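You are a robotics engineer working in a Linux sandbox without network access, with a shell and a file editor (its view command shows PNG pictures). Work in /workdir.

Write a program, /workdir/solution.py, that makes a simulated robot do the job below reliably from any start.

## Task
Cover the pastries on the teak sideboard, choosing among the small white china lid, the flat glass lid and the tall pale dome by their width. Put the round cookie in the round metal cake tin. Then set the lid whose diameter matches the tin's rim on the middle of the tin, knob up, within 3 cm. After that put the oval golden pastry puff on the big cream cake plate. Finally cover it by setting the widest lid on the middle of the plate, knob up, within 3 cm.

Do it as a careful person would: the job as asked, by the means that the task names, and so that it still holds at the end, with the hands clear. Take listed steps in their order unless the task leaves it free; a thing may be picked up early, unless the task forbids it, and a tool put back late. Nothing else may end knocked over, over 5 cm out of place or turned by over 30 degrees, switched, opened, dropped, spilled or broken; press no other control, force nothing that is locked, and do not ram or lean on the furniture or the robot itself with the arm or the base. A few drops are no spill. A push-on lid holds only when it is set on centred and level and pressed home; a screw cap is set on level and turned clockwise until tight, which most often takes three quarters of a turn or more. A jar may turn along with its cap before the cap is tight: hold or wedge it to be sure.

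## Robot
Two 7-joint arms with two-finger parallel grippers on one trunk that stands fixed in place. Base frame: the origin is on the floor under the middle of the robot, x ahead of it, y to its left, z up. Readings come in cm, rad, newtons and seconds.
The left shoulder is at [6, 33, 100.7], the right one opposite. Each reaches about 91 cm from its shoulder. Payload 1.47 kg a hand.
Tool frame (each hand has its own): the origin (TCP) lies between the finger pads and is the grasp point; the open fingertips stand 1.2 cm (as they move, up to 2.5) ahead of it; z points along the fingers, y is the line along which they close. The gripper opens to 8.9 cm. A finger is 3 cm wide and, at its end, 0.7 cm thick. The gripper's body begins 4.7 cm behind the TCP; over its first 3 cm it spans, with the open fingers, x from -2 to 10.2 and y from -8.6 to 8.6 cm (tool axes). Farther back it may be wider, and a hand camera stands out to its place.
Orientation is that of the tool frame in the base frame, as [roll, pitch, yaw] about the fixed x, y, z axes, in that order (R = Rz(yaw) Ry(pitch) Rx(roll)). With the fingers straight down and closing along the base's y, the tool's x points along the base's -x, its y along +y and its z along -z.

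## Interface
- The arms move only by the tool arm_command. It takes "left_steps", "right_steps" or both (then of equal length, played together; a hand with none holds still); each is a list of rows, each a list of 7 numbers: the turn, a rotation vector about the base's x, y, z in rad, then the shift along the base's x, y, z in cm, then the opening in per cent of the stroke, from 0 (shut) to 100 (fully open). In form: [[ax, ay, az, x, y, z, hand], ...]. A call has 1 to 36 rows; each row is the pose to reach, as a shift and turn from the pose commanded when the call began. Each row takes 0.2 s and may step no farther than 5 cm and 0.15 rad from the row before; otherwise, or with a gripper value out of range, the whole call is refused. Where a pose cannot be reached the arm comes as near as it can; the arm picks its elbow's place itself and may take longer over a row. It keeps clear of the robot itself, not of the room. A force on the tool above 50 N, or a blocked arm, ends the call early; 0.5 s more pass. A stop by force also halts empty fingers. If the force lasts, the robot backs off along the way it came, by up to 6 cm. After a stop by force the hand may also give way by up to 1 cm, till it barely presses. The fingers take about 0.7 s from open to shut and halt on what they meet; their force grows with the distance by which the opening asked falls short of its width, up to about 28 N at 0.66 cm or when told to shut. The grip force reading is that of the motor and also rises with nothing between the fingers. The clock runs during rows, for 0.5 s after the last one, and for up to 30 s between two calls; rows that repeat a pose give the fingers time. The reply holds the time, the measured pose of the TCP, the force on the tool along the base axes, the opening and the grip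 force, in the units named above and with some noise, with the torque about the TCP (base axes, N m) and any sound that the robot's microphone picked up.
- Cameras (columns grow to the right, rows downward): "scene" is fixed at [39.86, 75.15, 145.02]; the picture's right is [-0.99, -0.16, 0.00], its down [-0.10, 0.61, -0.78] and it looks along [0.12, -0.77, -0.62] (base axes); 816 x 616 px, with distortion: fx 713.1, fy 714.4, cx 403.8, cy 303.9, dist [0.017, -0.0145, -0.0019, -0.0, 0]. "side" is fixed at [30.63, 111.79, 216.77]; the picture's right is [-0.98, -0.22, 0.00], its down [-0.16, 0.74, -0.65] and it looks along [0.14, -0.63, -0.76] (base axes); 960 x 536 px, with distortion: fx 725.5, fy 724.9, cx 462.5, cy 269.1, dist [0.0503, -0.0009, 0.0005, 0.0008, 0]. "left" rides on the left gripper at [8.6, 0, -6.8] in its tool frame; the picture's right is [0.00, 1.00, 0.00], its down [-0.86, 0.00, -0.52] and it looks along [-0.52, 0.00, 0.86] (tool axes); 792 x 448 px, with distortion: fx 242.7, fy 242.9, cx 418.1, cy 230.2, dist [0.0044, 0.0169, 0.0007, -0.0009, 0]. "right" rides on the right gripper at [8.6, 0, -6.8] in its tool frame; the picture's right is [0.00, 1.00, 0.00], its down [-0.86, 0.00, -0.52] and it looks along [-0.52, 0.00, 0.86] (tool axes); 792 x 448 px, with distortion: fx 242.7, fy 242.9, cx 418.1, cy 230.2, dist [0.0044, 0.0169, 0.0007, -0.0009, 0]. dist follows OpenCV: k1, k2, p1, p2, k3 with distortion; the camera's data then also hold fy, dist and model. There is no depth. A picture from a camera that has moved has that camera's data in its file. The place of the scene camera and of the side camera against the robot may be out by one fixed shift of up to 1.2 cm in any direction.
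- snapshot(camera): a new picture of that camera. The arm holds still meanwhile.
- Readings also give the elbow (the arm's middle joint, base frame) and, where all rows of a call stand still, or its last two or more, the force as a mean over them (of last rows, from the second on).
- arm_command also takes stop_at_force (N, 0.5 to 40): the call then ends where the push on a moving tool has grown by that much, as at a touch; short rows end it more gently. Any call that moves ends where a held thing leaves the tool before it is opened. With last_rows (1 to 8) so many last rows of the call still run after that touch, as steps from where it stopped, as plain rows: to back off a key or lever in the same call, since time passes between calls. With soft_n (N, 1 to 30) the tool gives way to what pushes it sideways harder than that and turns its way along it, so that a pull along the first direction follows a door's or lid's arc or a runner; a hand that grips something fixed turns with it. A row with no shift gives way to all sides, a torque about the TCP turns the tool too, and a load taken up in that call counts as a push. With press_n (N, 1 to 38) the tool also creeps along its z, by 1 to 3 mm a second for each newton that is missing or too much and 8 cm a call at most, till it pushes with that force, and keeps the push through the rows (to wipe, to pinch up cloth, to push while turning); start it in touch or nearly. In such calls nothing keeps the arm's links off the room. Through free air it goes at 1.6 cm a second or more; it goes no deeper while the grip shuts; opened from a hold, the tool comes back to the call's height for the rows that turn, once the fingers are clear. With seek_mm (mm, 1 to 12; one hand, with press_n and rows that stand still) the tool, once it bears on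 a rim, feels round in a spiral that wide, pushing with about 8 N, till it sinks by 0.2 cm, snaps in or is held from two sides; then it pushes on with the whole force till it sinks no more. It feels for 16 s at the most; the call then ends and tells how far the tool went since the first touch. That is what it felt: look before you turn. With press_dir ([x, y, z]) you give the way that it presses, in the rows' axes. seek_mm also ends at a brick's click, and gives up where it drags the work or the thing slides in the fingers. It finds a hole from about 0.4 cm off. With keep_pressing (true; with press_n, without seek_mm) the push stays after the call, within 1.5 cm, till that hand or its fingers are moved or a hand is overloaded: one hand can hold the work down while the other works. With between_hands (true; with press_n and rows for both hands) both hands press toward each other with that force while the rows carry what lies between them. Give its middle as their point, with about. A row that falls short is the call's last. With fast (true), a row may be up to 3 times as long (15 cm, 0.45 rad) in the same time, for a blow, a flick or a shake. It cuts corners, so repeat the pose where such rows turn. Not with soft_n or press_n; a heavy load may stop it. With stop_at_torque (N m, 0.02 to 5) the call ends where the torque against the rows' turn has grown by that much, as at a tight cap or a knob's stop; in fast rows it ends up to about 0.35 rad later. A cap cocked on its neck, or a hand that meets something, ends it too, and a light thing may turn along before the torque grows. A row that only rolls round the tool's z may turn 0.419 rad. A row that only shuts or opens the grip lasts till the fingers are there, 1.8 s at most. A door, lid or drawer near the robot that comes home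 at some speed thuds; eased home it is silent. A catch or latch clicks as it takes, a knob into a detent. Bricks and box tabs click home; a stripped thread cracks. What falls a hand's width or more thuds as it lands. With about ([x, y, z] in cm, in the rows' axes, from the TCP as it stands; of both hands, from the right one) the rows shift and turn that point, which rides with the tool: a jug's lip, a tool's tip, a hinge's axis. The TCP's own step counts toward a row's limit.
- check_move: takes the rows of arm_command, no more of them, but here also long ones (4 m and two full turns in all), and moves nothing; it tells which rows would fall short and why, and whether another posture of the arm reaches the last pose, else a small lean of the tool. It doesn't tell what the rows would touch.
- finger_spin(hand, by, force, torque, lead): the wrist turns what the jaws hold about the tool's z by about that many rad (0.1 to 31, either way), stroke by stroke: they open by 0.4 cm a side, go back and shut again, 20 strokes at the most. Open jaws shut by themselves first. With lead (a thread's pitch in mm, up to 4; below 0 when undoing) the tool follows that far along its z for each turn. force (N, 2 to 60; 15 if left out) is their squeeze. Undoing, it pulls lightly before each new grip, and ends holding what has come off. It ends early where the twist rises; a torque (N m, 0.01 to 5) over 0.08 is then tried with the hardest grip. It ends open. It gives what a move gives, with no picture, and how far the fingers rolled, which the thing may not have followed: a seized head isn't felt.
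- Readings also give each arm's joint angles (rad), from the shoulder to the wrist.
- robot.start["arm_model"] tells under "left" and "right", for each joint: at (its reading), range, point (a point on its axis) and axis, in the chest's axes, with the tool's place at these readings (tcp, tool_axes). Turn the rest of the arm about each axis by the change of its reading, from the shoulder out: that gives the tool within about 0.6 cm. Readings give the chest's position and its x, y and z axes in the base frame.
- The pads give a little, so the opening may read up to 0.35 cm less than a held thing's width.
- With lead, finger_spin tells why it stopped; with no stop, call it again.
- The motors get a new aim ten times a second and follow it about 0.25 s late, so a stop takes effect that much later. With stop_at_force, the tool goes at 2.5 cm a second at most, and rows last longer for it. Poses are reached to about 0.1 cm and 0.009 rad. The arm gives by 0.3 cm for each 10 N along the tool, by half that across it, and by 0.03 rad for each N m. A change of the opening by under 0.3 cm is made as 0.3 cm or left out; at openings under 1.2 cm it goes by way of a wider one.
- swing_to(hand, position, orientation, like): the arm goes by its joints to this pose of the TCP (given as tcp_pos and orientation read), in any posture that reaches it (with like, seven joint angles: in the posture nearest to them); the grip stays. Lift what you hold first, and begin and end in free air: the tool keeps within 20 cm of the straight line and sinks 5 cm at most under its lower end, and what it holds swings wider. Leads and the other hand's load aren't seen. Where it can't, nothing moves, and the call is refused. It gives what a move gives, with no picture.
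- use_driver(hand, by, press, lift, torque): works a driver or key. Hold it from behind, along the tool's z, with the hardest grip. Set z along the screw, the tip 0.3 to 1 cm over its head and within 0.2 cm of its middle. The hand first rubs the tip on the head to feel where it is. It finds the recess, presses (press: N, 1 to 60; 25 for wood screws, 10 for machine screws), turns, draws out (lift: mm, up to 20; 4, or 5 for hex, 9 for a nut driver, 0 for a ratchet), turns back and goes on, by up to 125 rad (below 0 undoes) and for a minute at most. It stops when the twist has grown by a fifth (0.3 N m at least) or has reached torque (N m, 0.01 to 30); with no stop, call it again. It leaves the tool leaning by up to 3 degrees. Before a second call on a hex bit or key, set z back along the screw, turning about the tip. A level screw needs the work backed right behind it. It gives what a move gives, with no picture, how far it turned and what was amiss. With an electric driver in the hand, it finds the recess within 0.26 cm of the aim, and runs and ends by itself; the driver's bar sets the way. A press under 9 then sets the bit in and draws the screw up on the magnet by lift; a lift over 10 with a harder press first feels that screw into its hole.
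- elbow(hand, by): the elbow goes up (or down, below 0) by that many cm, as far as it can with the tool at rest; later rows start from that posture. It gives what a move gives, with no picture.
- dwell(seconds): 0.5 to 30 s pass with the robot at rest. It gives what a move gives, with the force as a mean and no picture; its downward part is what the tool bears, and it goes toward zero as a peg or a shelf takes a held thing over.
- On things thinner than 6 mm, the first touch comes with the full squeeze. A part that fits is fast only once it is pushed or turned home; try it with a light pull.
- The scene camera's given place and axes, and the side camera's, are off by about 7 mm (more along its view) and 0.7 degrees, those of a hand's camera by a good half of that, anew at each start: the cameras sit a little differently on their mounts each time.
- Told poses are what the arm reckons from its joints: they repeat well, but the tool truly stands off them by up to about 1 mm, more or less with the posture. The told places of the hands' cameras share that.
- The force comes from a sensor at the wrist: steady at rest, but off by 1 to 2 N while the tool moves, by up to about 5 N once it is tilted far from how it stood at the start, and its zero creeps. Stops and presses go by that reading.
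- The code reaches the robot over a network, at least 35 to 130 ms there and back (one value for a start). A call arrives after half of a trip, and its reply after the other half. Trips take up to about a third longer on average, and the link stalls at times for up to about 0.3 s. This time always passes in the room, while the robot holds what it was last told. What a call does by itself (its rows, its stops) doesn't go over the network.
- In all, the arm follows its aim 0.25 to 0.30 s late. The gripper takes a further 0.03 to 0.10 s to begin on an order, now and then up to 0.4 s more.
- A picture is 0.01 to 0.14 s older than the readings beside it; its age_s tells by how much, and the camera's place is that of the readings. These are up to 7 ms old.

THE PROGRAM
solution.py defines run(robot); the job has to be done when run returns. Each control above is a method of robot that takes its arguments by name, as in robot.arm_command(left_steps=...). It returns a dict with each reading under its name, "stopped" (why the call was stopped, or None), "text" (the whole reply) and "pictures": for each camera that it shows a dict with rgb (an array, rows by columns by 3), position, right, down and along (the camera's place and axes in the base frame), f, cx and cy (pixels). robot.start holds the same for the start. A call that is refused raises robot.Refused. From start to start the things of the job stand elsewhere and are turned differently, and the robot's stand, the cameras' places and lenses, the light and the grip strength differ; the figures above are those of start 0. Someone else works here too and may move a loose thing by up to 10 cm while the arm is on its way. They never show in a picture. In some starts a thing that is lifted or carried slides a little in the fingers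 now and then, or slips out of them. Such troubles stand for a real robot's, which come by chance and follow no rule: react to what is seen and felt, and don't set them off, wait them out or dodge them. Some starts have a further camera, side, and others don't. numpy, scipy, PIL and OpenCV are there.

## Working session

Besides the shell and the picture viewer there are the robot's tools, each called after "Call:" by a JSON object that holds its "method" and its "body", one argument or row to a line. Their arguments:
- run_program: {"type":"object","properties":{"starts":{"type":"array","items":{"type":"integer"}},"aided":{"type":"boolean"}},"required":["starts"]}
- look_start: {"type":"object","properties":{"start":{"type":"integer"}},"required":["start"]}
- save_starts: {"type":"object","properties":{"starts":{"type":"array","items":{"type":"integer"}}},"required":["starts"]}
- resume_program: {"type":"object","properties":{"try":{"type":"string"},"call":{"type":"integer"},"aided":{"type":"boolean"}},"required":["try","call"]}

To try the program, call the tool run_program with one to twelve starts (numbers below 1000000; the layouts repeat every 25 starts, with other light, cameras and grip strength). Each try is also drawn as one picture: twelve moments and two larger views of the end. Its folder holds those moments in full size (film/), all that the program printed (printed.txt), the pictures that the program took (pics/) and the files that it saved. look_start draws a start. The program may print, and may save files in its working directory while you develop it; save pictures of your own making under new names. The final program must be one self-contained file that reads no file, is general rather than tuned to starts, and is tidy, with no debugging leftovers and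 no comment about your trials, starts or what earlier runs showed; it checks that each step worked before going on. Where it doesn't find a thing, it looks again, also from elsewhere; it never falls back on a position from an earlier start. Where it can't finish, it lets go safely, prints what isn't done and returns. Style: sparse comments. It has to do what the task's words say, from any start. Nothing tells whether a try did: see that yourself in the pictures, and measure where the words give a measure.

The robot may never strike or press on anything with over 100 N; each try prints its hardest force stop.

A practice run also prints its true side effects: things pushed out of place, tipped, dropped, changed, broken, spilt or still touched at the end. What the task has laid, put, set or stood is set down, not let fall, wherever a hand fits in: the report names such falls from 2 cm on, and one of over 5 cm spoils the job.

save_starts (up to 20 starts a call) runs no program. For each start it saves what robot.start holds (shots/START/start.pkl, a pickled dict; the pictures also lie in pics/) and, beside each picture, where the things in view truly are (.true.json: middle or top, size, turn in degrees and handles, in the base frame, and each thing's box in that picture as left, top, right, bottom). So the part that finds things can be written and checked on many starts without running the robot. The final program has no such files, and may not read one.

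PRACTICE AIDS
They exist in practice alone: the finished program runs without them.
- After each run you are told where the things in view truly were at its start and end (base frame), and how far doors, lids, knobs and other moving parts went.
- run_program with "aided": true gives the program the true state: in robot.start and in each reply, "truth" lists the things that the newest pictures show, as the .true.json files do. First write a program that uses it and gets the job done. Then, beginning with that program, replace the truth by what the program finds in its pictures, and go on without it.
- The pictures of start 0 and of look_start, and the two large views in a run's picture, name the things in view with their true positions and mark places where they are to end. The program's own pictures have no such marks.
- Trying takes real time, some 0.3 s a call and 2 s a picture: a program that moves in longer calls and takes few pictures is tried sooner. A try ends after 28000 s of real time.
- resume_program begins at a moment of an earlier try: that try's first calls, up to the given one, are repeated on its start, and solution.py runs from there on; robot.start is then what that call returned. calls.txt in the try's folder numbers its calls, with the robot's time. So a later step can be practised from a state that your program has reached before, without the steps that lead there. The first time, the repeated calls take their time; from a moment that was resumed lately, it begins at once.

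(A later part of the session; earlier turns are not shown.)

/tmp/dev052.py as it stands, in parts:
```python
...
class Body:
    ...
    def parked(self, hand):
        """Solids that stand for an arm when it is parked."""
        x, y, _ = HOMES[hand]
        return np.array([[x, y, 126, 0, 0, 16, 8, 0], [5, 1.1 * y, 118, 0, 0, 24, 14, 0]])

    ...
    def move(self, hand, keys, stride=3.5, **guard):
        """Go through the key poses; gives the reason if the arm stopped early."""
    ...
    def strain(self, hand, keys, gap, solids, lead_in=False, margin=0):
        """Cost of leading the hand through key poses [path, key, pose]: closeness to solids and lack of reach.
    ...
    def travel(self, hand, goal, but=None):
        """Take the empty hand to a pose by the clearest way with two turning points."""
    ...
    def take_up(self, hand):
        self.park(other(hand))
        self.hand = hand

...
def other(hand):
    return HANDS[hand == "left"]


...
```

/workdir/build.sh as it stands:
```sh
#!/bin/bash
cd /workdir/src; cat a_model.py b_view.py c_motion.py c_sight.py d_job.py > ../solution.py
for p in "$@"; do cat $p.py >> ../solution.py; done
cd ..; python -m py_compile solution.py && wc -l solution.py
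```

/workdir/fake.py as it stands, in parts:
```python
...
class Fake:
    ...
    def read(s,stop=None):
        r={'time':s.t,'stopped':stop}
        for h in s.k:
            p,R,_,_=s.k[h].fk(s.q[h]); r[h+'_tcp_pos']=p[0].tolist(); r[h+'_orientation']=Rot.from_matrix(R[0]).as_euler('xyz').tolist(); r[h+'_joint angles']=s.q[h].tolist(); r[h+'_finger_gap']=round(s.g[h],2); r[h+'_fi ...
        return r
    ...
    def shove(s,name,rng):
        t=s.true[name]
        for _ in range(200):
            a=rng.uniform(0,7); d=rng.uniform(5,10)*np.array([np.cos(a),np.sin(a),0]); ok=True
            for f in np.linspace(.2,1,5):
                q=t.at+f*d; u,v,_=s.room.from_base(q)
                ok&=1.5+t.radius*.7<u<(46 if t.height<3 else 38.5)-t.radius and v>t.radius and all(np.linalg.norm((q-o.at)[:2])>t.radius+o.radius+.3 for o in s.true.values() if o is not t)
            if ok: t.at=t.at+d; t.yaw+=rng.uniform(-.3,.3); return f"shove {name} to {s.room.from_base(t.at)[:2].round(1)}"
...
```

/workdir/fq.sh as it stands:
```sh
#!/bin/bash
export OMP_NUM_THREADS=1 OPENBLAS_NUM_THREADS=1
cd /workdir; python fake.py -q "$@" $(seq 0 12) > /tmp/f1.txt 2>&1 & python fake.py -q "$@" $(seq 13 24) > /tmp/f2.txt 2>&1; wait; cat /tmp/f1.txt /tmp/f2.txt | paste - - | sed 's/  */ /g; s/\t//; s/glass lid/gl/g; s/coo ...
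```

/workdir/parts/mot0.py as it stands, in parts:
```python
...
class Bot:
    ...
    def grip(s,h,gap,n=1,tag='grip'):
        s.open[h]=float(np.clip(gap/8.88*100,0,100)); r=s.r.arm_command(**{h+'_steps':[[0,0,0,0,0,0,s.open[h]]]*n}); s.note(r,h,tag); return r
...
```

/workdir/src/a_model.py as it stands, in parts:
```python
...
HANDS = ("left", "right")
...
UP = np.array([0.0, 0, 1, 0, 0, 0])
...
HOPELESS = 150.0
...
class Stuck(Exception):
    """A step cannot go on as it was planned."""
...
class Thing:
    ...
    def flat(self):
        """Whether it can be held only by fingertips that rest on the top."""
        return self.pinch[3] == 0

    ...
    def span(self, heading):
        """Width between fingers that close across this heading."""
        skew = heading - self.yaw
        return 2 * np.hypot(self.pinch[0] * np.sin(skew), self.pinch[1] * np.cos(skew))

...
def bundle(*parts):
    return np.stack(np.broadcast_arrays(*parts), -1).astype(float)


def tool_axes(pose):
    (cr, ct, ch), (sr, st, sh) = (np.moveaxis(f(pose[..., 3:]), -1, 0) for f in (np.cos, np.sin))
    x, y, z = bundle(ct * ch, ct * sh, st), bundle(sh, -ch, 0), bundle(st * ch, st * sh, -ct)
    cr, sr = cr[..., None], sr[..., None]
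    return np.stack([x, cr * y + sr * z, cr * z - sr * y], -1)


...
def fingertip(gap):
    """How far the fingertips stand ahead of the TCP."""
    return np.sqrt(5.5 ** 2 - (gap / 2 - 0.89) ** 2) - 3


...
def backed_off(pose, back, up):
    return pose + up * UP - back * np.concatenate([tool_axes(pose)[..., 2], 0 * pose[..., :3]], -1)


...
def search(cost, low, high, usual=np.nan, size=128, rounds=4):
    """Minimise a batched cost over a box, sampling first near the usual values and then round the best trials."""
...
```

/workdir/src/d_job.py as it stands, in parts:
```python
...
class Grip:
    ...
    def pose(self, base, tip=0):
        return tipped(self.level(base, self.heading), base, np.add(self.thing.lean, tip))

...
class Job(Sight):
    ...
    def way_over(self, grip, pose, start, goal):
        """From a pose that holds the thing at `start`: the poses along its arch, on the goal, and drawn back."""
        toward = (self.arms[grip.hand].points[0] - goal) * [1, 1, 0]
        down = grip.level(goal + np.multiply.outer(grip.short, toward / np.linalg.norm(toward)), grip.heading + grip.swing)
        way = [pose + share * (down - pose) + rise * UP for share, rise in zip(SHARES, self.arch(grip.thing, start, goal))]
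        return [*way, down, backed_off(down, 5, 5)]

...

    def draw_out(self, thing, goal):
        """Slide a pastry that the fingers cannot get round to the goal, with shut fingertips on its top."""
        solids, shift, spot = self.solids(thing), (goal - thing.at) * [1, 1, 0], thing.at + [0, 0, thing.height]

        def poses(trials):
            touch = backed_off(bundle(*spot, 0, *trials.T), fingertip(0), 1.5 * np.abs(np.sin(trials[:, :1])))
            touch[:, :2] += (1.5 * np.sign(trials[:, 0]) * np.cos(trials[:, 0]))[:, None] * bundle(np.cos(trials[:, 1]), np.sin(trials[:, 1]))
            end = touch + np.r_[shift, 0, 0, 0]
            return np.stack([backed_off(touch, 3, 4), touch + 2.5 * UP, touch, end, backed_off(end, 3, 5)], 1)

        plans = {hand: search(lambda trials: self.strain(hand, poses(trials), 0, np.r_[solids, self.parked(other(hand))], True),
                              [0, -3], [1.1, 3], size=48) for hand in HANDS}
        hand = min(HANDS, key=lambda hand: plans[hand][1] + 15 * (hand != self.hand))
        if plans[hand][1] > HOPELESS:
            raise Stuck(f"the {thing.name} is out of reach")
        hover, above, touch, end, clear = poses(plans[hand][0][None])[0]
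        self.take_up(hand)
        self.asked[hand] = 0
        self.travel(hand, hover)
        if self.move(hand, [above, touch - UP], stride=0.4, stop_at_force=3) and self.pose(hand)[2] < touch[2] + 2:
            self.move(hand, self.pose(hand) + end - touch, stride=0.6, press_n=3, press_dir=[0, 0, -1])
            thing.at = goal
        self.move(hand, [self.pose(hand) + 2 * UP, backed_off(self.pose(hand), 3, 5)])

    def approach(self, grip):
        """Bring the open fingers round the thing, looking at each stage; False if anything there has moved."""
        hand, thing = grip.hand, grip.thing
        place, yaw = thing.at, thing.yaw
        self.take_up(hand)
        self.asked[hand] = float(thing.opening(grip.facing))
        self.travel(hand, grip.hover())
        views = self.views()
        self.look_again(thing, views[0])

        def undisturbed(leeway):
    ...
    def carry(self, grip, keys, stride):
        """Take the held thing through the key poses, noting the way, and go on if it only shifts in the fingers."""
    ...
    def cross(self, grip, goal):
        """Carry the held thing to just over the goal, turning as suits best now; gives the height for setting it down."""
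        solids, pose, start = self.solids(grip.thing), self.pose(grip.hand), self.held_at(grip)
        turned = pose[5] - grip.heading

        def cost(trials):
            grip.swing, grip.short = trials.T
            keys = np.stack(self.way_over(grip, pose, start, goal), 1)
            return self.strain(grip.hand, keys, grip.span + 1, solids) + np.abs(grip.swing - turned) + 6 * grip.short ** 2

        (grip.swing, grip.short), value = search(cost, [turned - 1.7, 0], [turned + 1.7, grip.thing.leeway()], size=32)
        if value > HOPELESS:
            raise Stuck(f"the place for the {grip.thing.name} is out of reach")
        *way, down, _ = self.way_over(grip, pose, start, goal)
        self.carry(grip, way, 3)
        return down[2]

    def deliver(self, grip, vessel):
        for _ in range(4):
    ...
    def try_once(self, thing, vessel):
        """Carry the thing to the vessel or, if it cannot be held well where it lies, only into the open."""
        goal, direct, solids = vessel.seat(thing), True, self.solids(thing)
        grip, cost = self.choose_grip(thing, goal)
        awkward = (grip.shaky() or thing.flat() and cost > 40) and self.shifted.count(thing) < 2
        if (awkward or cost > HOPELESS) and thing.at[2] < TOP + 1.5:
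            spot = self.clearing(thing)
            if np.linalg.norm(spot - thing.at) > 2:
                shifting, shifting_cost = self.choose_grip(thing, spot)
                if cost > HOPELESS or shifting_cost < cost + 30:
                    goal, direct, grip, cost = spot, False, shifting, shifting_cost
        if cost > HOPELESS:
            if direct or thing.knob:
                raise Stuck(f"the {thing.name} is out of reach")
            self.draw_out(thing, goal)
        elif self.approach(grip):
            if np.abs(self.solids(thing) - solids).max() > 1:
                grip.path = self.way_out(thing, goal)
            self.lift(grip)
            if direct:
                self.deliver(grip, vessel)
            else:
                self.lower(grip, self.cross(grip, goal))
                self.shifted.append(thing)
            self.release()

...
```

```bash
cd /workdir && python - <<'EOF'
p='src/d_job.py'; s=open(p).read()
a=s.index('    def draw_out(self, thing, goal):'); b=s.index('    def approach(self, grip):')
new='''    def draw_out(self, thing, goal):
        """Slide a low thing that the fingers cannot get round toward the goal, with shut fingertips on its top."""
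        solids, shift = self.solids(thing), (goal - thing.at) * [1, 1, 0]
        ahead = shift / np.linalg.norm(shift)
        half = thing.span(np.arctan2(ahead[1], ahead[0]) + np.pi / 2) / 2
        leads, push = ((0.6 * thing.radius, 0.88 * thing.radius), 9) if thing.knob else ((0, 0.45 * half), 3)

        def poses(trials):
            tilt, heading, lead, share = trials.T
            spot = thing.at + np.outer(lead, ahead) + [0, 0, thing.height]
            touch = backed_off(bundle(*spot.T, 0, tilt, heading), fingertip(0), 0)
            touch[:, :3] += 1.5 * np.sign(tilt)[:, None] * tool_axes(touch)[..., 0]
            end = touch + np.outer(share, np.r_[shift, 0, 0, 0])
            return np.stack([backed_off(touch, 6, 2), backed_off(touch, 1.5, 1.5), touch + 1.3 * UP, touch, end, backed_off(end, 4, 4)], 1)

        def cost(hand, trials):
            return (self.strain(hand, poses(trials), 0, np.r_[solids, self.parked(other(hand))], True)
                    + 40 * (1 - trials[:, 3]) + 6 * (trials[:, 2] - leads[0]) + 15 * (hand != self.hand))

        plans = {hand: search(lambda trials: cost(hand, trials), [-0.9, -3.6, leads[0], 0.3], [1.25, 3.6, leads[1], 1], rounds=6)
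                 for hand in HANDS}
        hand = min(HANDS, key=lambda hand: plans[hand][1])
        if plans[hand][1] > 1.5 * HOPELESS:
            raise Stuck(f"the {thing.name} is out of reach")
        hover, *descent, touch, end, _ = poses(plans[hand][0][None])[0]
        self.take_up(hand)
        self.asked[hand] = 0
        self.travel(hand, hover)
        if self.move(hand, [*descent, touch - UP], stride=0.4, stop_at_force=3) and self.pose(hand)[2] < touch[2] + 1.5:
            self.move(hand, self.pose(hand) + end - touch, stride=0.6, press_n=push, press_dir=[0, 0, -1])
            thing.at = thing.at + (end - touch)[:3]
        self.move(hand, [backed_off(self.pose(hand), 1, 1.5), backed_off(self.pose(hand), 4, 4)])

'''
s=s[:a]+new+s[b:]
s=s.replace("            if direct or thing.knob:\n","            if direct or thing.height > 3:\n")
s=s.replace('''        *way, down, _ = self.way_over(grip, pose, start, goal)
        self.carry(grip, way, 3)
''','''        *way, down, _ = self.way_over(grip, pose, start, goal)
        if grip.thing.flat() and abs(grip.tilt) > 0.15:     # held by the pads' corners, it is not kept waiting high up
            way.append(np.minimum(way[-1], down + 2.4 * UP))
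        self.carry(grip, way, 3)
''')
open(p,'w').write(s)
f=open('fake.py').read()
f=f.replace("u<(46 if t.height<3 else 38.5)-t.radius","u<(52 if t.knob and t.height<3 else 46 if t.height<3 else 38.5)-t.radius")
open('fake.py','w').write(f)
EOF
./build.sh && for s in 1 2; do ./fq.sh -m $s > r$s.txt; grep -E 'STUC|DRAW|Error' r$s.txt | cut -c1-420; done
```

```text
1226 solution.py
== 0 t=156 cpu=12 furn 1.7 0 b20 gl t69 held thing 1.0 dome arm 9.7 left b26/15 t103 puff brink 6.9 puff roof 1.1 over 1.2 gl plate side 1.3 dome tin ck l11 | ck l24 | gl l15 | gl l434! | CLEAR gl 6 | gl l309! | DRAW | gl l6 | puff l14 | puff l14! | CLEAR puff 5 | puff l33! | puff l9 | dome l1 | dome l0 |
== 1 t=131 cpu=11 furn 0.8 2 b5 - t0 thing 0.6 tin arm 11.4 left b27/15 t79 puff brink 5.4 ck roof 1.1 over 1.3 gl plate side 1.1 dome tin ck l25 | ck l11 | gl l14 | gl l482 | CLEAR gl 7 | gl l303! | DRAW | gl l7 | puff l14 | puff l13 | dome l1 | dome l0 |
== 2 t=176 cpu=28 furn 0.2 0 b0 gl t58 thing -0.2 dome arm 11.2 left b36/38 t128 puff brink 7.0 puff roof 0.7 over 1.4 gl plate side 1.2 dome tin ck l20 | ck r57 | CLEAR ck 10 | ck l112 | gl l20 | gl r2965! | CLEAR gl 11 | gl r2781! | DRAW | gl l16 | puff r59! | CLEAR puff 7 | puff r52! | puff l45! | CLEAR puff 5 | puff r31! | puff l26 | dome l3 | dome l0 |
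== 5 t=126 cpu=13 furn 1.7 0 b20 gl t59 held thing 1.2 tin arm 17.8 left b27/15 t13 ck brink 3.5 ck roof 1.1 over 1.2 gl plate side 1.0 dome tin ck l13 | ck l10 | gl l13 | gl l486 | CLEAR gl 6 | gl l318! | DRAW | gl l6 | puff l35 | puff l12 | dome l2 | dome l0 |
== 6 t=150 cpu=14 furn 1.3 0 b20 gl t85 held thing 0.0 dome arm 13.8 right b15/5 t0 - brink 6.0 ck roof 0.9 over 1.3 gl plate side 1.2 dome tin ck l18 | ck l51 | CLEAR ck 9 | ck l39 | ck l10 | gl l13 | gl l537! | CLEAR gl 8 | gl l548 | DRAW | gl l8 | puff l16 | puff l15 | dome l1 | dome l0 |
== 7 t=155 cpu=20 furn -0.1 0 b10 gl t63 held thing 0.8 dome arm 9.5 left b27/15 t82 puff brink 6.1 ck roof 0.8 over 1.8 gl plate side 1.5 dome tin ck l11 | ck l11 | gl l15 | gl l780! | CLEAR gl 10 | gl l721! | DRAW | gl l22 | puff l35! | CLEAR puff 6 | puff l34! | puff l83! | CLEAR puff 10 | puff l83! | puff l13 | dome l1 | dome l0 |
== 8 t=155 cpu=19 furn 0.9 2 b26 ck t17 thing -0.3 dome arm 13.8 left b20/11 t102 puff brink 6.0 ck roof 1.1 over 1.2 gl plate side 1.3 dome tin ck l11 | ck l96 | CLEAR ck 10 | ck l57 | ck l10 | gl l14 | gl l498 | CLEAR gl 7 | gl l351! | DRAW | gl l5 | puff l46! | CLEAR puff 8 | puff l38! | puff l11 | dome l1 | dome l0 |
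== 9 t=133 cpu=13 furn 0.0 3 b5 - t0 thing 1.1 tin arm 6.0 left b27/15 t83 puff brink 5.7 puff roof 0.9 over 1.3 gl plate side 1.5 dome tin ck l13 | ck l16 | gl l15 | gl l508 | CLEAR gl 7 | gl l388! | DRAW | gl l10 | puff l26 | puff l18 | dome l2 | dome l0 |
== 11 t=131 cpu=17 furn -0.6 0 b0 gl t47 thing 1.2 tin arm 17.4 right b15/5 t1 - brink 4.3 ck roof 0.9 over 1.3 gl plate side 1.5 dome tin ck l30 | ck l12 | gl l13 | gl l1587! | CLEAR gl 13 | gl l1237! | DRAW | gl l6 | puff l41! | CLEAR puff 7 | puff l25! | puff l9 | dome l1 | dome l0 |
== 12 t=175 cpu=27 furn 0.7 2 b26 ck t38 thing 0.0 tin arm 2.9 left b26/15 t122 puff brink 6.8 puff roof 1.1 over 1.3 gl plate side 1.6 dome tin ck l63 | CLEAR ck 6 | ck l33 | ck l106 | CLEAR ck 12 | ck l97 | ck l13 | gl l14 | gl l501 | CLEAR gl 7 | gl l357! | DRAW | gl l7 | puff l12 | puff l51! | CLEAR puff 7 | puff l50! | puff l11 | dome l1 | dome l0 |
== 16 t=134 cpu=12 furn 1.2 0 b5 gl t48 thing 1.2 tin arm 11.9 right b15/5 t0 - brink 6.5 ck roof 1.1 over 1.3 gl plate side 1.2 dome tin ck l25 | ck l11 | gl l14 | gl l548! | CLEAR gl 9 | gl l552 | DRAW | gl l6 | puff l17 | puff l15 | dome l1 | dome l0 |
== 17 t=153 cpu=16 furn 1.4 1 b5 puff t90 thing 1.2 tin arm 12.1 right b15/5 t0 - brink 6.9 puff roof 1.1 over 1.2 gl plate side 1.4 dome tin ck l11 | ck l19 | gl l15 | gl l527! | CLEAR gl 9 | gl l545 | DRAW | gl l6 | puff l23! | CLEAR puff 7 | puff l20 | puff l57! | CLEAR puff 8 | puff l32! | puff l11 | dome l1 | dome l0 |
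== 18 t=132 cpu=14 furn 1.6 0 b0 gl t58 thing 0.5 tin arm 15.4 right b15/5 t0 - brink 10.5 puff roof 1.1 over 0.6 gl plate side 1.7 dome tin ck l11 | ck l28 | gl l14 | gl l181! | CLEAR gl 6 | gl l201! | DRAW | gl l6 | puff l25! | CLEAR puff 7 | puff l32! | puff l33 | dome l1 | dome l0 |
== 19 t=155 cpu=25 furn 0.5 0 b0 gl t79 thing 0.1 tin arm 10.9 left b27/15 t34 ck brink 4.6 puff roof 1.0 over 1.3 gl plate side 1.4 dome tin ck l66 | CLEAR ck 5 | ck l34 | ck l205 | CLEAR ck 10 | ck l86 | ck l32 | gl l40 | gl l322! | CLEAR gl 5 | gl l324! | DRAW | gl l13 | puff l26 | puff l10 | dome r7 | dome r3 |
== 20 t=150 cpu=17 furn 0.5 0 b0 gl t48 thing 0.2 dome arm 4.4 left b26/15 t98 puff brink 3.3 ck roof 1.1 over 1.3 gl plate side 1.2 dome tin ck l22 | ck l11 | gl l14 | gl l806! | CLEAR gl 11 | gl l710! | DRAW | gl l6 | puff l17 | puff l113! | CLEAR puff 12 | puff l124! | puff l10 | dome l2 | dome l0 |
== 21 t=127 cpu=15 furn 0.7 0 b10 gl t61 held thing 1.2 tin arm 4.5 left b26/15 t78 puff brink 4.9 ck roof 1.0 over 1.5 gl plate side 1.5 dome tin ck l26 | ck l10 | gl l14 | gl l519! | CLEAR gl 8 | gl l514! | DRAW | gl l14 | puff l55! | CLEAR puff 9 | puff l44! | puff l19 | dome l2 | dome l0 |
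== 23 t=150 cpu=18 furn -0.6 2 b9 - t0 thing 0.0 dome arm 16.4 right b15/5 t1 - brink 6.9 puff roof 0.9 over 1.3 gl plate side 1.6 dome tin ck l10 | ck l15 | gl l14 | gl l522! | CLEAR gl 8 | gl l466! | DRAW | gl l8 | puff l60! | CLEAR puff 9 | puff l60! | puff l36! | CLEAR puff 5 | puff l34! | puff l11 | dome l1 | dome l0 |
== 24 t=129 cpu=14 furn 0.4 0 b5 gl t49 thing 1.1 tin arm 13.2 left b27/15 t78 puff brink 3.7 ck roof 0.8 over 1.8 gl plate side 1.2 dome tin ck l21 | ck l11 | gl l14 | gl l794! | CLEAR gl 11 | gl l741! | DRAW | gl l13 | puff l12 | puff l14 | dome l0 | dome l0 |
== 0 t=161 cpu=18 furn 1.4 0 b0 gl t87 thing -0.0 tin arm 14.1 right b15/5 t0 - brink 6.5 ck roof 0.9 over 1.3 gl plate side 1.4 dome tin ck l11 | ck l76 | CLEAR ck 8 | ck l47 | ck l10 | gl l14 | gl l507 | CLEAR gl 7 | gl l365! | DRAW | gl l8 | puff l14 | puff l12 | dome l1 | dome l0 |
== 1 t=180 cpu=22 furn 0.1 0 b20 gl t112 held thing 0.8 tin arm 6.8 left b27/15 t141 puff brink 5.9 puff roof 0.7 over 1.3 gl plate side 1.3 dome tin ck l25 | ck l79 | CLEAR ck 5 | ck l40 | ck l42 | CLEAR ck 9 | ck l20 | ck l10 | gl l14 | gl l727! | CLEAR gl 10 | gl l609! | DRAW | gl l16 | puff l19 | puff l11 | dome l2 | dome l0 |
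== 2 t=162 cpu=25 furn 0.4 2 b23 puff t110 thing -0.0 dome arm 9.8 right b36/36 t138 dome brink 5.9 ck roof 0.7 over 1.5 gl plate side 0.9 dome tin ck l20 | ck r56 | CLEAR ck 9 | ck l58 | ck l10 | gl l14 | gl l729! | CLEAR gl 9 | gl l567! | DRAW | gl l14 | puff l40! | CLEAR puff 7 | puff l37! | puff r95 | dome r3 | dome r2 |
== 3 t=135 cpu=14 furn 1.2 1 b5 puff t89 thing 1.2 tin arm 12.7 right b15/5 t0 - brink 8.7 puff roof 0.9 over 1.4 gl plate side 1.3 dome tin ck l11 | ck l18 | gl l14 | gl l668 | CLEAR gl 9 | gl l530! | DRAW | gl l9 | puff l26 | puff l29 | dome l1 | dome l0 |
== 4 t=131 cpu=12 furn -0.4 2 b8 - t0 thing 1.2 tin arm 13.6 right b15/5 t1 - brink 6.5 puff roof 1.0 over 1.2 gl plate side 1.2 dome tin ck l17 | ck l12 | gl l14 | gl l728! | CLEAR gl 12 | gl l691 | DRAW | gl l6 | puff l17 | puff l10 | dome l1 | dome l0 |
== 5 t=172 cpu=19 furn 0.7 1 b5 puff t109 thing 1.2 tin arm 18.1 left b20/11 t14 ck brink 3.9 ck roof 1.1 over 1.3 gl plate side 1.1 dome tin ck l13 | ck l63 | CLEAR ck 9 | ck l29 | ck l10 | gl l14 | gl l494 | CLEAR gl 6 | gl l347! | DRAW | gl l7 | puff l35 | puff l32! | CLEAR puff 8 | puff l30! | puff l8 | dome l1 | dome l0 |
== 6 t=150 cpu=18 furn -0.0 1 b10 puff t83 thing 0.6 dome arm 13.8 right b15/5 t0 - brink 5.4 ck roof 1.1 over 1.2 gl plate side 1.6 dome tin ck l18 | ck l11 | gl l14 | gl l378! | CLEAR gl 6 | gl l298! | DRAW | gl l6 | puff l16 | puff l65! | CLEAR puff 11 | puff l63! | puff l13 | dome l1 | dome l0 |
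== 8 t=171 cpu=21 furn 1.5 0 b0 gl t69 thing 0.0 dome arm 14.4 right b15/5 t0 - brink 6.1 ck roof 1.0 over 1.2 gl plate side 1.6 dome tin ck l11 | ck l55 | CLEAR ck 9 | ck l38 | ck l10 | gl l13 | gl l698! | CLEAR gl 10 | gl l584! | DRAW | gl l6 | puff l46! | CLEAR puff 8 | puff l37! | puff l36! | CLEAR puff 8 | puff l24! | puff l10 | dome l1 | dome l0 |
== 9 t=154 cpu=17 furn 0.0 3 b5 - t0 thing 0.3 tin arm 7.2 left b27/15 t11 ck brink 4.3 ck roof 0.8 over 1.4 gl plate side 1.3 dome tin ck l13 | ck l76 | CLEAR ck 12 | ck l60 | ck l16 | gl l14 | gl l596! | CLEAR gl 9 | gl l524! | DRAW | gl l12 | puff l26 | puff l20 | dome l0 | dome l0 |
== 10 t=171 cpu=38 furn 1.4 0 b0 gl t78 thing 0.3 tin arm 2.3 left b20/11 t102 puff brink 6.0 ck roof 1.0 over 0.7 gl plate side 0.9 dome tin ck r83 | CLEAR ck 1 | ck r56 | CLEAR ck 3 | ck r34 | ck r64 | CLEAR ck 0 | gl r35! | CLEAR gl 4 | gl r32 | gl r237! | CLEAR gl 5 | gl r151! | DRAW | gl r7 | puff r73! | CLEAR puff 8 | puff r81! | puff r368! | CLEAR puff 10 | puff r373! | DRAW | puff r52! | CLEAR puff 0 | dome r
== 11 t=133 cpu=13 furn 0.8 0 b0 gl t59 thing 1.2 tin arm 17.1 left b26/15 t83 puff brink 3.4 ck roof 0.8 over 1.4 gl plate side 1.2 dome tin ck l30 | ck l11 | gl l13 | gl l496 | CLEAR gl 7 | gl l349! | DRAW | gl l10 | puff l39! | CLEAR puff 7 | puff l40! | puff l15 | dome l2 | dome l0 |
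== 13 t=132 cpu=13 furn 1.1 0 b5 gl t48 thing 0.2 dome arm 9.1 left b27/15 t77 puff brink 4.4 ck roof 1.1 over 1.2 gl plate side 1.4 dome tin ck l17 | ck l11 | gl l14 | gl l715! | CLEAR gl 10 | gl l637! | DRAW | gl l5 | puff l17 | puff l31 | dome l2 | dome l0 |
== 14 t=136 cpu=14 furn -0.1 2 b5 - t0 thing 0.7 tin arm 12.9 right b15/5 t1 - brink 5.4 puff roof 0.7 over 1.5 gl plate side 1.6 dome tin ck l11 | ck l25 | gl l14 | gl l724! | CLEAR gl 10 | gl l619! | DRAW | gl l22 | puff l16 | puff l14 | dome l1 | dome l0 |
== 15 t=131 cpu=17 furn 1.2 0 b0 gl t59 thing 1.2 tin arm 14.1 left b27/15 t82 puff brink 4.9 puff roof 0.9 over 1.3 gl plate side 1.3 dome tin ck l48 | CLEAR ck 5 | ck l34 | ck l12 | gl l14 | gl l486 | CLEAR gl 6 | gl l317! | DRAW | gl l9 | puff l26! | CLEAR puff 5 | puff l19! | puff l8 | dome l3 | dome l0 |
== 18 t=143 cpu=21 furn -0.6 0 b0 gl t43 thing 1.2 tin arm 10.8 left b26/15 t92 puff brink 3.6 ck roof 1.1 over 1.3 gl plate side 1.3 dome tin ck l11 | ck l10 | gl l13 | gl l742! | CLEAR gl 14 | gl l708! | DRAW | gl l6 | puff l26! | CLEAR puff 7 | puff l32! | puff l407! | CLEAR puff 13 | puff l406! | DRAW | puff l37! | CLEAR puff 0 | dome l0 | dome l0 |
== 19 t=131 cpu=17 furn 0.5 0 b0 gl t55 thing -0.1 tin arm 19.9 left b27/15 t12 ck brink 3.8 ck roof 0.9 over 1.6 gl plate side 0.7 dome tin ck l66 | CLEAR ck 5 | ck l34 | ck l16 | gl l40 | gl l2560! | CLEAR gl 9 | gl l2747! | DRAW | gl l13 | puff l26 | puff l10 | dome r7 | dome r3 |
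== 20 t=176 cpu=22 furn 1.2 1 b15 puff t109 thing 0.0 dome arm 4.8 left b26/15 t121 puff brink 6.0 ck roof 1.0 over 1.2 gl plate side 1.5 dome tin ck l22 | ck l61 | CLEAR ck 7 | ck l33 | ck l10 | gl l14 | gl l490 | CLEAR gl 7 | gl l346! | DRAW | gl l6 | puff l17 | puff l62! | CLEAR puff 9 | puff l63! | puff l11 | dome l1 | dome l0 |
== 21 t=147 cpu=16 furn 0.6 0 b5 gl t49 thing 1.2 tin arm 6.5 left b26/15 t100 puff brink 4.8 ck roof 1.0 over 1.2 gl plate side 1.3 dome tin ck l26 | ck l11 | gl l14 | gl l699! | CLEAR gl 11 | gl l657 | DRAW | gl l6 | puff l55! | CLEAR puff 9 | puff l44! | puff l25! | CLEAR puff 5 | puff l23! | puff l11 | dome l2 | dome l0 |
== 22 t=137 cpu=16 furn 0.2 0 b5 gl t50 thing 0.4 dome arm 13.9 left b27/15 t10 ck brink 5.0 puff roof 1.0 over 1.2 gl plate side 1.3 dome tin ck l10 | ck l27 | gl l15 | gl l711 | CLEAR gl 12 | gl l612! | DRAW | gl l6 | puff l38! | CLEAR puff 9 | puff l43! | puff l22 | dome l1 | dome l0 |
== 23 t=133 cpu=16 furn -0.6 2 b9 - t0 thing 0.8 tin arm 16.4 right b15/5 t1 - brink 8.5 puff roof 1.1 over 1.3 gl plate side 1.7 dome tin ck l10 | ck l22 | gl l14 | gl l814 | CLEAR gl 12 | gl l725! | DRAW | gl l6 | puff l60! | CLEAR puff 9 | puff l60! | puff l35 | dome l2 | dome l0 |
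== 24 t=124 cpu=12 furn 0.2 0 b0 gl t57 held thing 1.2 tin arm 9.7 left b27/15 t74 puff brink 3.3 ck roof 1.0 over 1.1 gl plate side 1.6 dome tin ck l21 | ck l10 | gl l13 | gl l535! | CLEAR gl 9 | gl l548 | DRAW | gl l16 | puff l12 | puff l10 | dome l1 | dome l1 |
```

```bash
cd /workdir && ./build.sh dev aided_tail
```

```text
1312 solution.py
```

Call:
{"method": "resume_program", "body": {
  "try": "083_start6120",
  "call": 40,
  "aided": true
}}

```text
start 6120: the program ran to its end; ended at 71 s after 2 calls; force stops 1, the hardest at 70 N; side effects: none; picture: runs/085_start6120/film.png
truly, at the start (base frame, cm): cashew cookie middle [51.8, -18.4, 83.4], turned -115.0 degrees; round cake tin middle [54.0, -5.0, 86.0], turned -90.0 degrees; glass pot lid middle [74.0, -4.0, 85.2], turned -90.0 degrees; curry puff middle [46.9, -28.5, 84.3], turned -136.0 degrees; cake plate middle [58.0, 20.0, 83.9], turned -90.0 degrees; cake dome middle [67.7, -24.0, 89.5], turned -90.0 degrees; china mug lid middle [47.0, 37.0, 84.5], turned -90.0 degrees; drinking glass middle [56.0, 45.0, 88.8], turned -90.0 degrees
truly, at the end (base frame, cm): cashew cookie middle [54.0, -4.4, 83.7], turned -117.0 degrees; round cake tin middle [54.0, -5.0, 86.0], turned -90.0 degrees; glass pot lid middle [78.2, 0.6, 85.2], turned -89.0 degrees; curry puff middle [46.9, -28.5, 84.3], turned -136.0 degrees; cake plate middle [58.0, 20.0, 83.9], turned -90.0 degrees; cake dome middle [67.7, -24.0, 89.5], turned -90.0 degrees; drinking glass middle [70.0, 37.0, 88.8], turned -90.0 degrees; drinking glass middle [66.0, 45.0, 88.8], turned -90.0 degrees; drinking glass middle [56.0, 45.0, 88.8], turned -90.0 degrees; big black oven door middle [43.0,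 -62.3, 103.1], turned to 0.0 degrees (shut 0.0, open 88.0); china mug lid middle [47.0, 37.0, 84.5], turned -90.0 degrees; pink towel middle [51.4, -66.0, 117.3], its own corners [[40.9, -33.8, 103.7], [42.1, -100.9, 104.9], [72.2, -98.2, 113.3], [72.1, -34.3, 113.0]], 69% lying open; back blind slat middle [82.0, 27.8, 145.5], turned to 4.9 degrees (shut -2.0, open 70.0); back blind slat middle [82.0, 20.2, 145.5], turned to 4.9 degrees (shut -2.0, open 70.0); back blind slat middle [82.0, 35.5, 145.5], turned to 4.9 degrees (shut -2.0, open 70.0); blue dust cloth middle [59.8, 66.4, 103.4], its own corners [[47.1, 72.0, 83.2], [53.8, 54.3, 83.1], [71.8, 63.6, 88.7], [66.9, 75.6, 89.3]], 30% lying open
truly, parts that move: big black oven door turns from 0 (shut) to 88 (open) degrees: 0 at the start, 0 to 0 on the way, 0 at the end; back blind slat turns from -2 (shut) to 70 (open) degrees: 0 at the start, 0 to 0 on the way, 0 at the end; back blind slat turns from -2 (shut) to 70 (open) degrees: 0 at the start, 0 to 0 on the way, 0 at the end; teak sideboard eighth door turns from 0 (shut) to 100 (open) degrees: 0 at the start, 0 to 0 on the way, 0 at the end; back blind slat turns from -2 (shut) to 70 (open) degrees: 5.8 at the start, 4.9 to 5.8 on the way, 4.9 at the end; back blind slat turns from -2 (shut) to 70 (open) degrees: 5.8 at the start, 4.9 to 5.8 on the way, 4.9 at the end; back blind slat turns from -2 (shut) to 70 (open) degrees: 5.8 at the start, 5.8 to 5.8 on the way, 5.8 at the end; back blind slat turns from -2 (shut) to 70 (open) degrees: 4.9 at the start, 4.9 to 4.9 on the way, 4.9 at the end
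Stopped: stopped in row 19 (left hand): the force on the tool passed its limit at 70 N (the readings are from after the stop); the commanded pose is now the measured one. Not done: cookie into the tin; matching lid on the tin; puff onto the plate; widest lid on the plate.
```

```bash
cd /workdir && ls && cat build.sh && cat runs/085_start6120/trace.txt | head -60; cat runs/085_start6120/calls.txt | tail -8; cat runs/085_start6120/printed.txt
```

```text
__pycache__
around.sh
ba.pkl
ba1.py
ba2.py
bak
build.sh
camz.py
carve.py
chk.py
chk2.py
chk3.py
ck.sh
ckcmp.py
ckfake.py
ckg.py
cls.py
corner.py
data.py
dbg.py
dg.sh
ev1.pkl
ev1.py
ev2.py
ev3.py
expc.py
expd.py
fake.py
fin.py
fin2.py
fp.py
fp2.py
fq.sh
holds.py
kn.py
lib_dev.py
lm.py
lm2.py
m.png
m2.png
mkdrop.py
mont.py
moved.py
ortho.py
ortho2.py
ov.py
parts
pics
pl.py
probe.py
puffm.sh
r1.txt
r2.txt
realmoves.py
replay.py
rm1.py
rm2.py
rp.py
runs
shots
slides.py
slips.py
solution.py
src
start0
sub.py
sv.py
sw10.py
sw11.py
tin1.py
tin2.py
tr.sh
up10.py
upmap.py
upmap2.py
v
wb.py
#!/bin/bash
cd /workdir/src; cat a_model.py b_view.py c_motion.py c_sight.py d_job.py > ../solution.py
for p in "$@"; do cat $p.py >> ../solution.py; done
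cd ..; python -m py_compile solution.py && wc -l solution.py
   FIT dome v1 #0 0.02 (was 0.00) [96.74 29.23 83.  ] yaw 0 lean [0. 0.] moved 0.0 err 60.6 tilt 0 cpu 0.1
   FIT glass lid v1 #0 0.13 (was 0.00) [91.34 21.11 83.  ] yaw 0 lean [0. 0.] moved 0.0 err 24.4 tilt 0 cpu 0.1
   FIT china lid v1 #0 0.08 (was 0.00) [103.13  35.26  83.  ] yaw 0 lean [0. 0.] moved 0.0  cpu 0.1
   FIT plate v1 #0 0.05 (was 0.00) [92.66 38.62 83.  ] yaw 0 lean [0. 0.] moved 0.0 err 39.3 tilt 0 cpu 0.1
   FIT tin v1 #0 0.16 (was 0.00) [89.86 18.42 83.  ] yaw 0 lean [0. 0.] moved 0.0 err 42.8 tilt 0 cpu 0.1
   FIT puff v1 #0 0.25 (was 0.00) [84.4  17.63 83.  ] yaw -22 lean [0. 0.] moved 0.0 err 59.4 tilt 0 cpu 0.2
   FIT cookie v1 #0 0.22 (was 0.00) [83.2  17.78 83.  ] yaw 0 lean [0. 0.] moved 0.0 err 36.7 tilt 0 cpu 0.1
#1 68.5 l n19 [ 75.27  34.56 108.78] [ 2. 43.  5.] F[-5.9, -1.6, 0.6] gap 5.96 0.1N in row 19 (left hand): the force on the tool passed its limit at 70 N (the readings are from after the 
#2 70.8 l n4 [ 71.    26.76 107.3 ] [ 2. 51. 12.] F[-0.6, 0.1, 0.4] gap 5.96 0.1N  
Stopped: stopped in row 19 (left hand): the force on the tool passed its limit at 70 N (the readings are from after the stop); the commanded pose is now the measured one. Not done: cookie into the tin; matching lid on the tin; puff onto the plate; widest lid on the plate.
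35 55.1 s snapshot
36 55.2 s snapshot
37 59.8 s arm_command
38 59.9 s snapshot
39 62.1 s arm_command
40 62.2 s snapshot
41 68.5 s arm_command
42 70.8 s arm_command
Stopped: stopped in row 19 (left hand): the force on the tool passed its limit at 70 N (the readings are from after the stop); the commanded pose is now the measured one. Not done: cookie into the tin; matching lid on the tin; puff onto the plate; widest lid on the plate.
```

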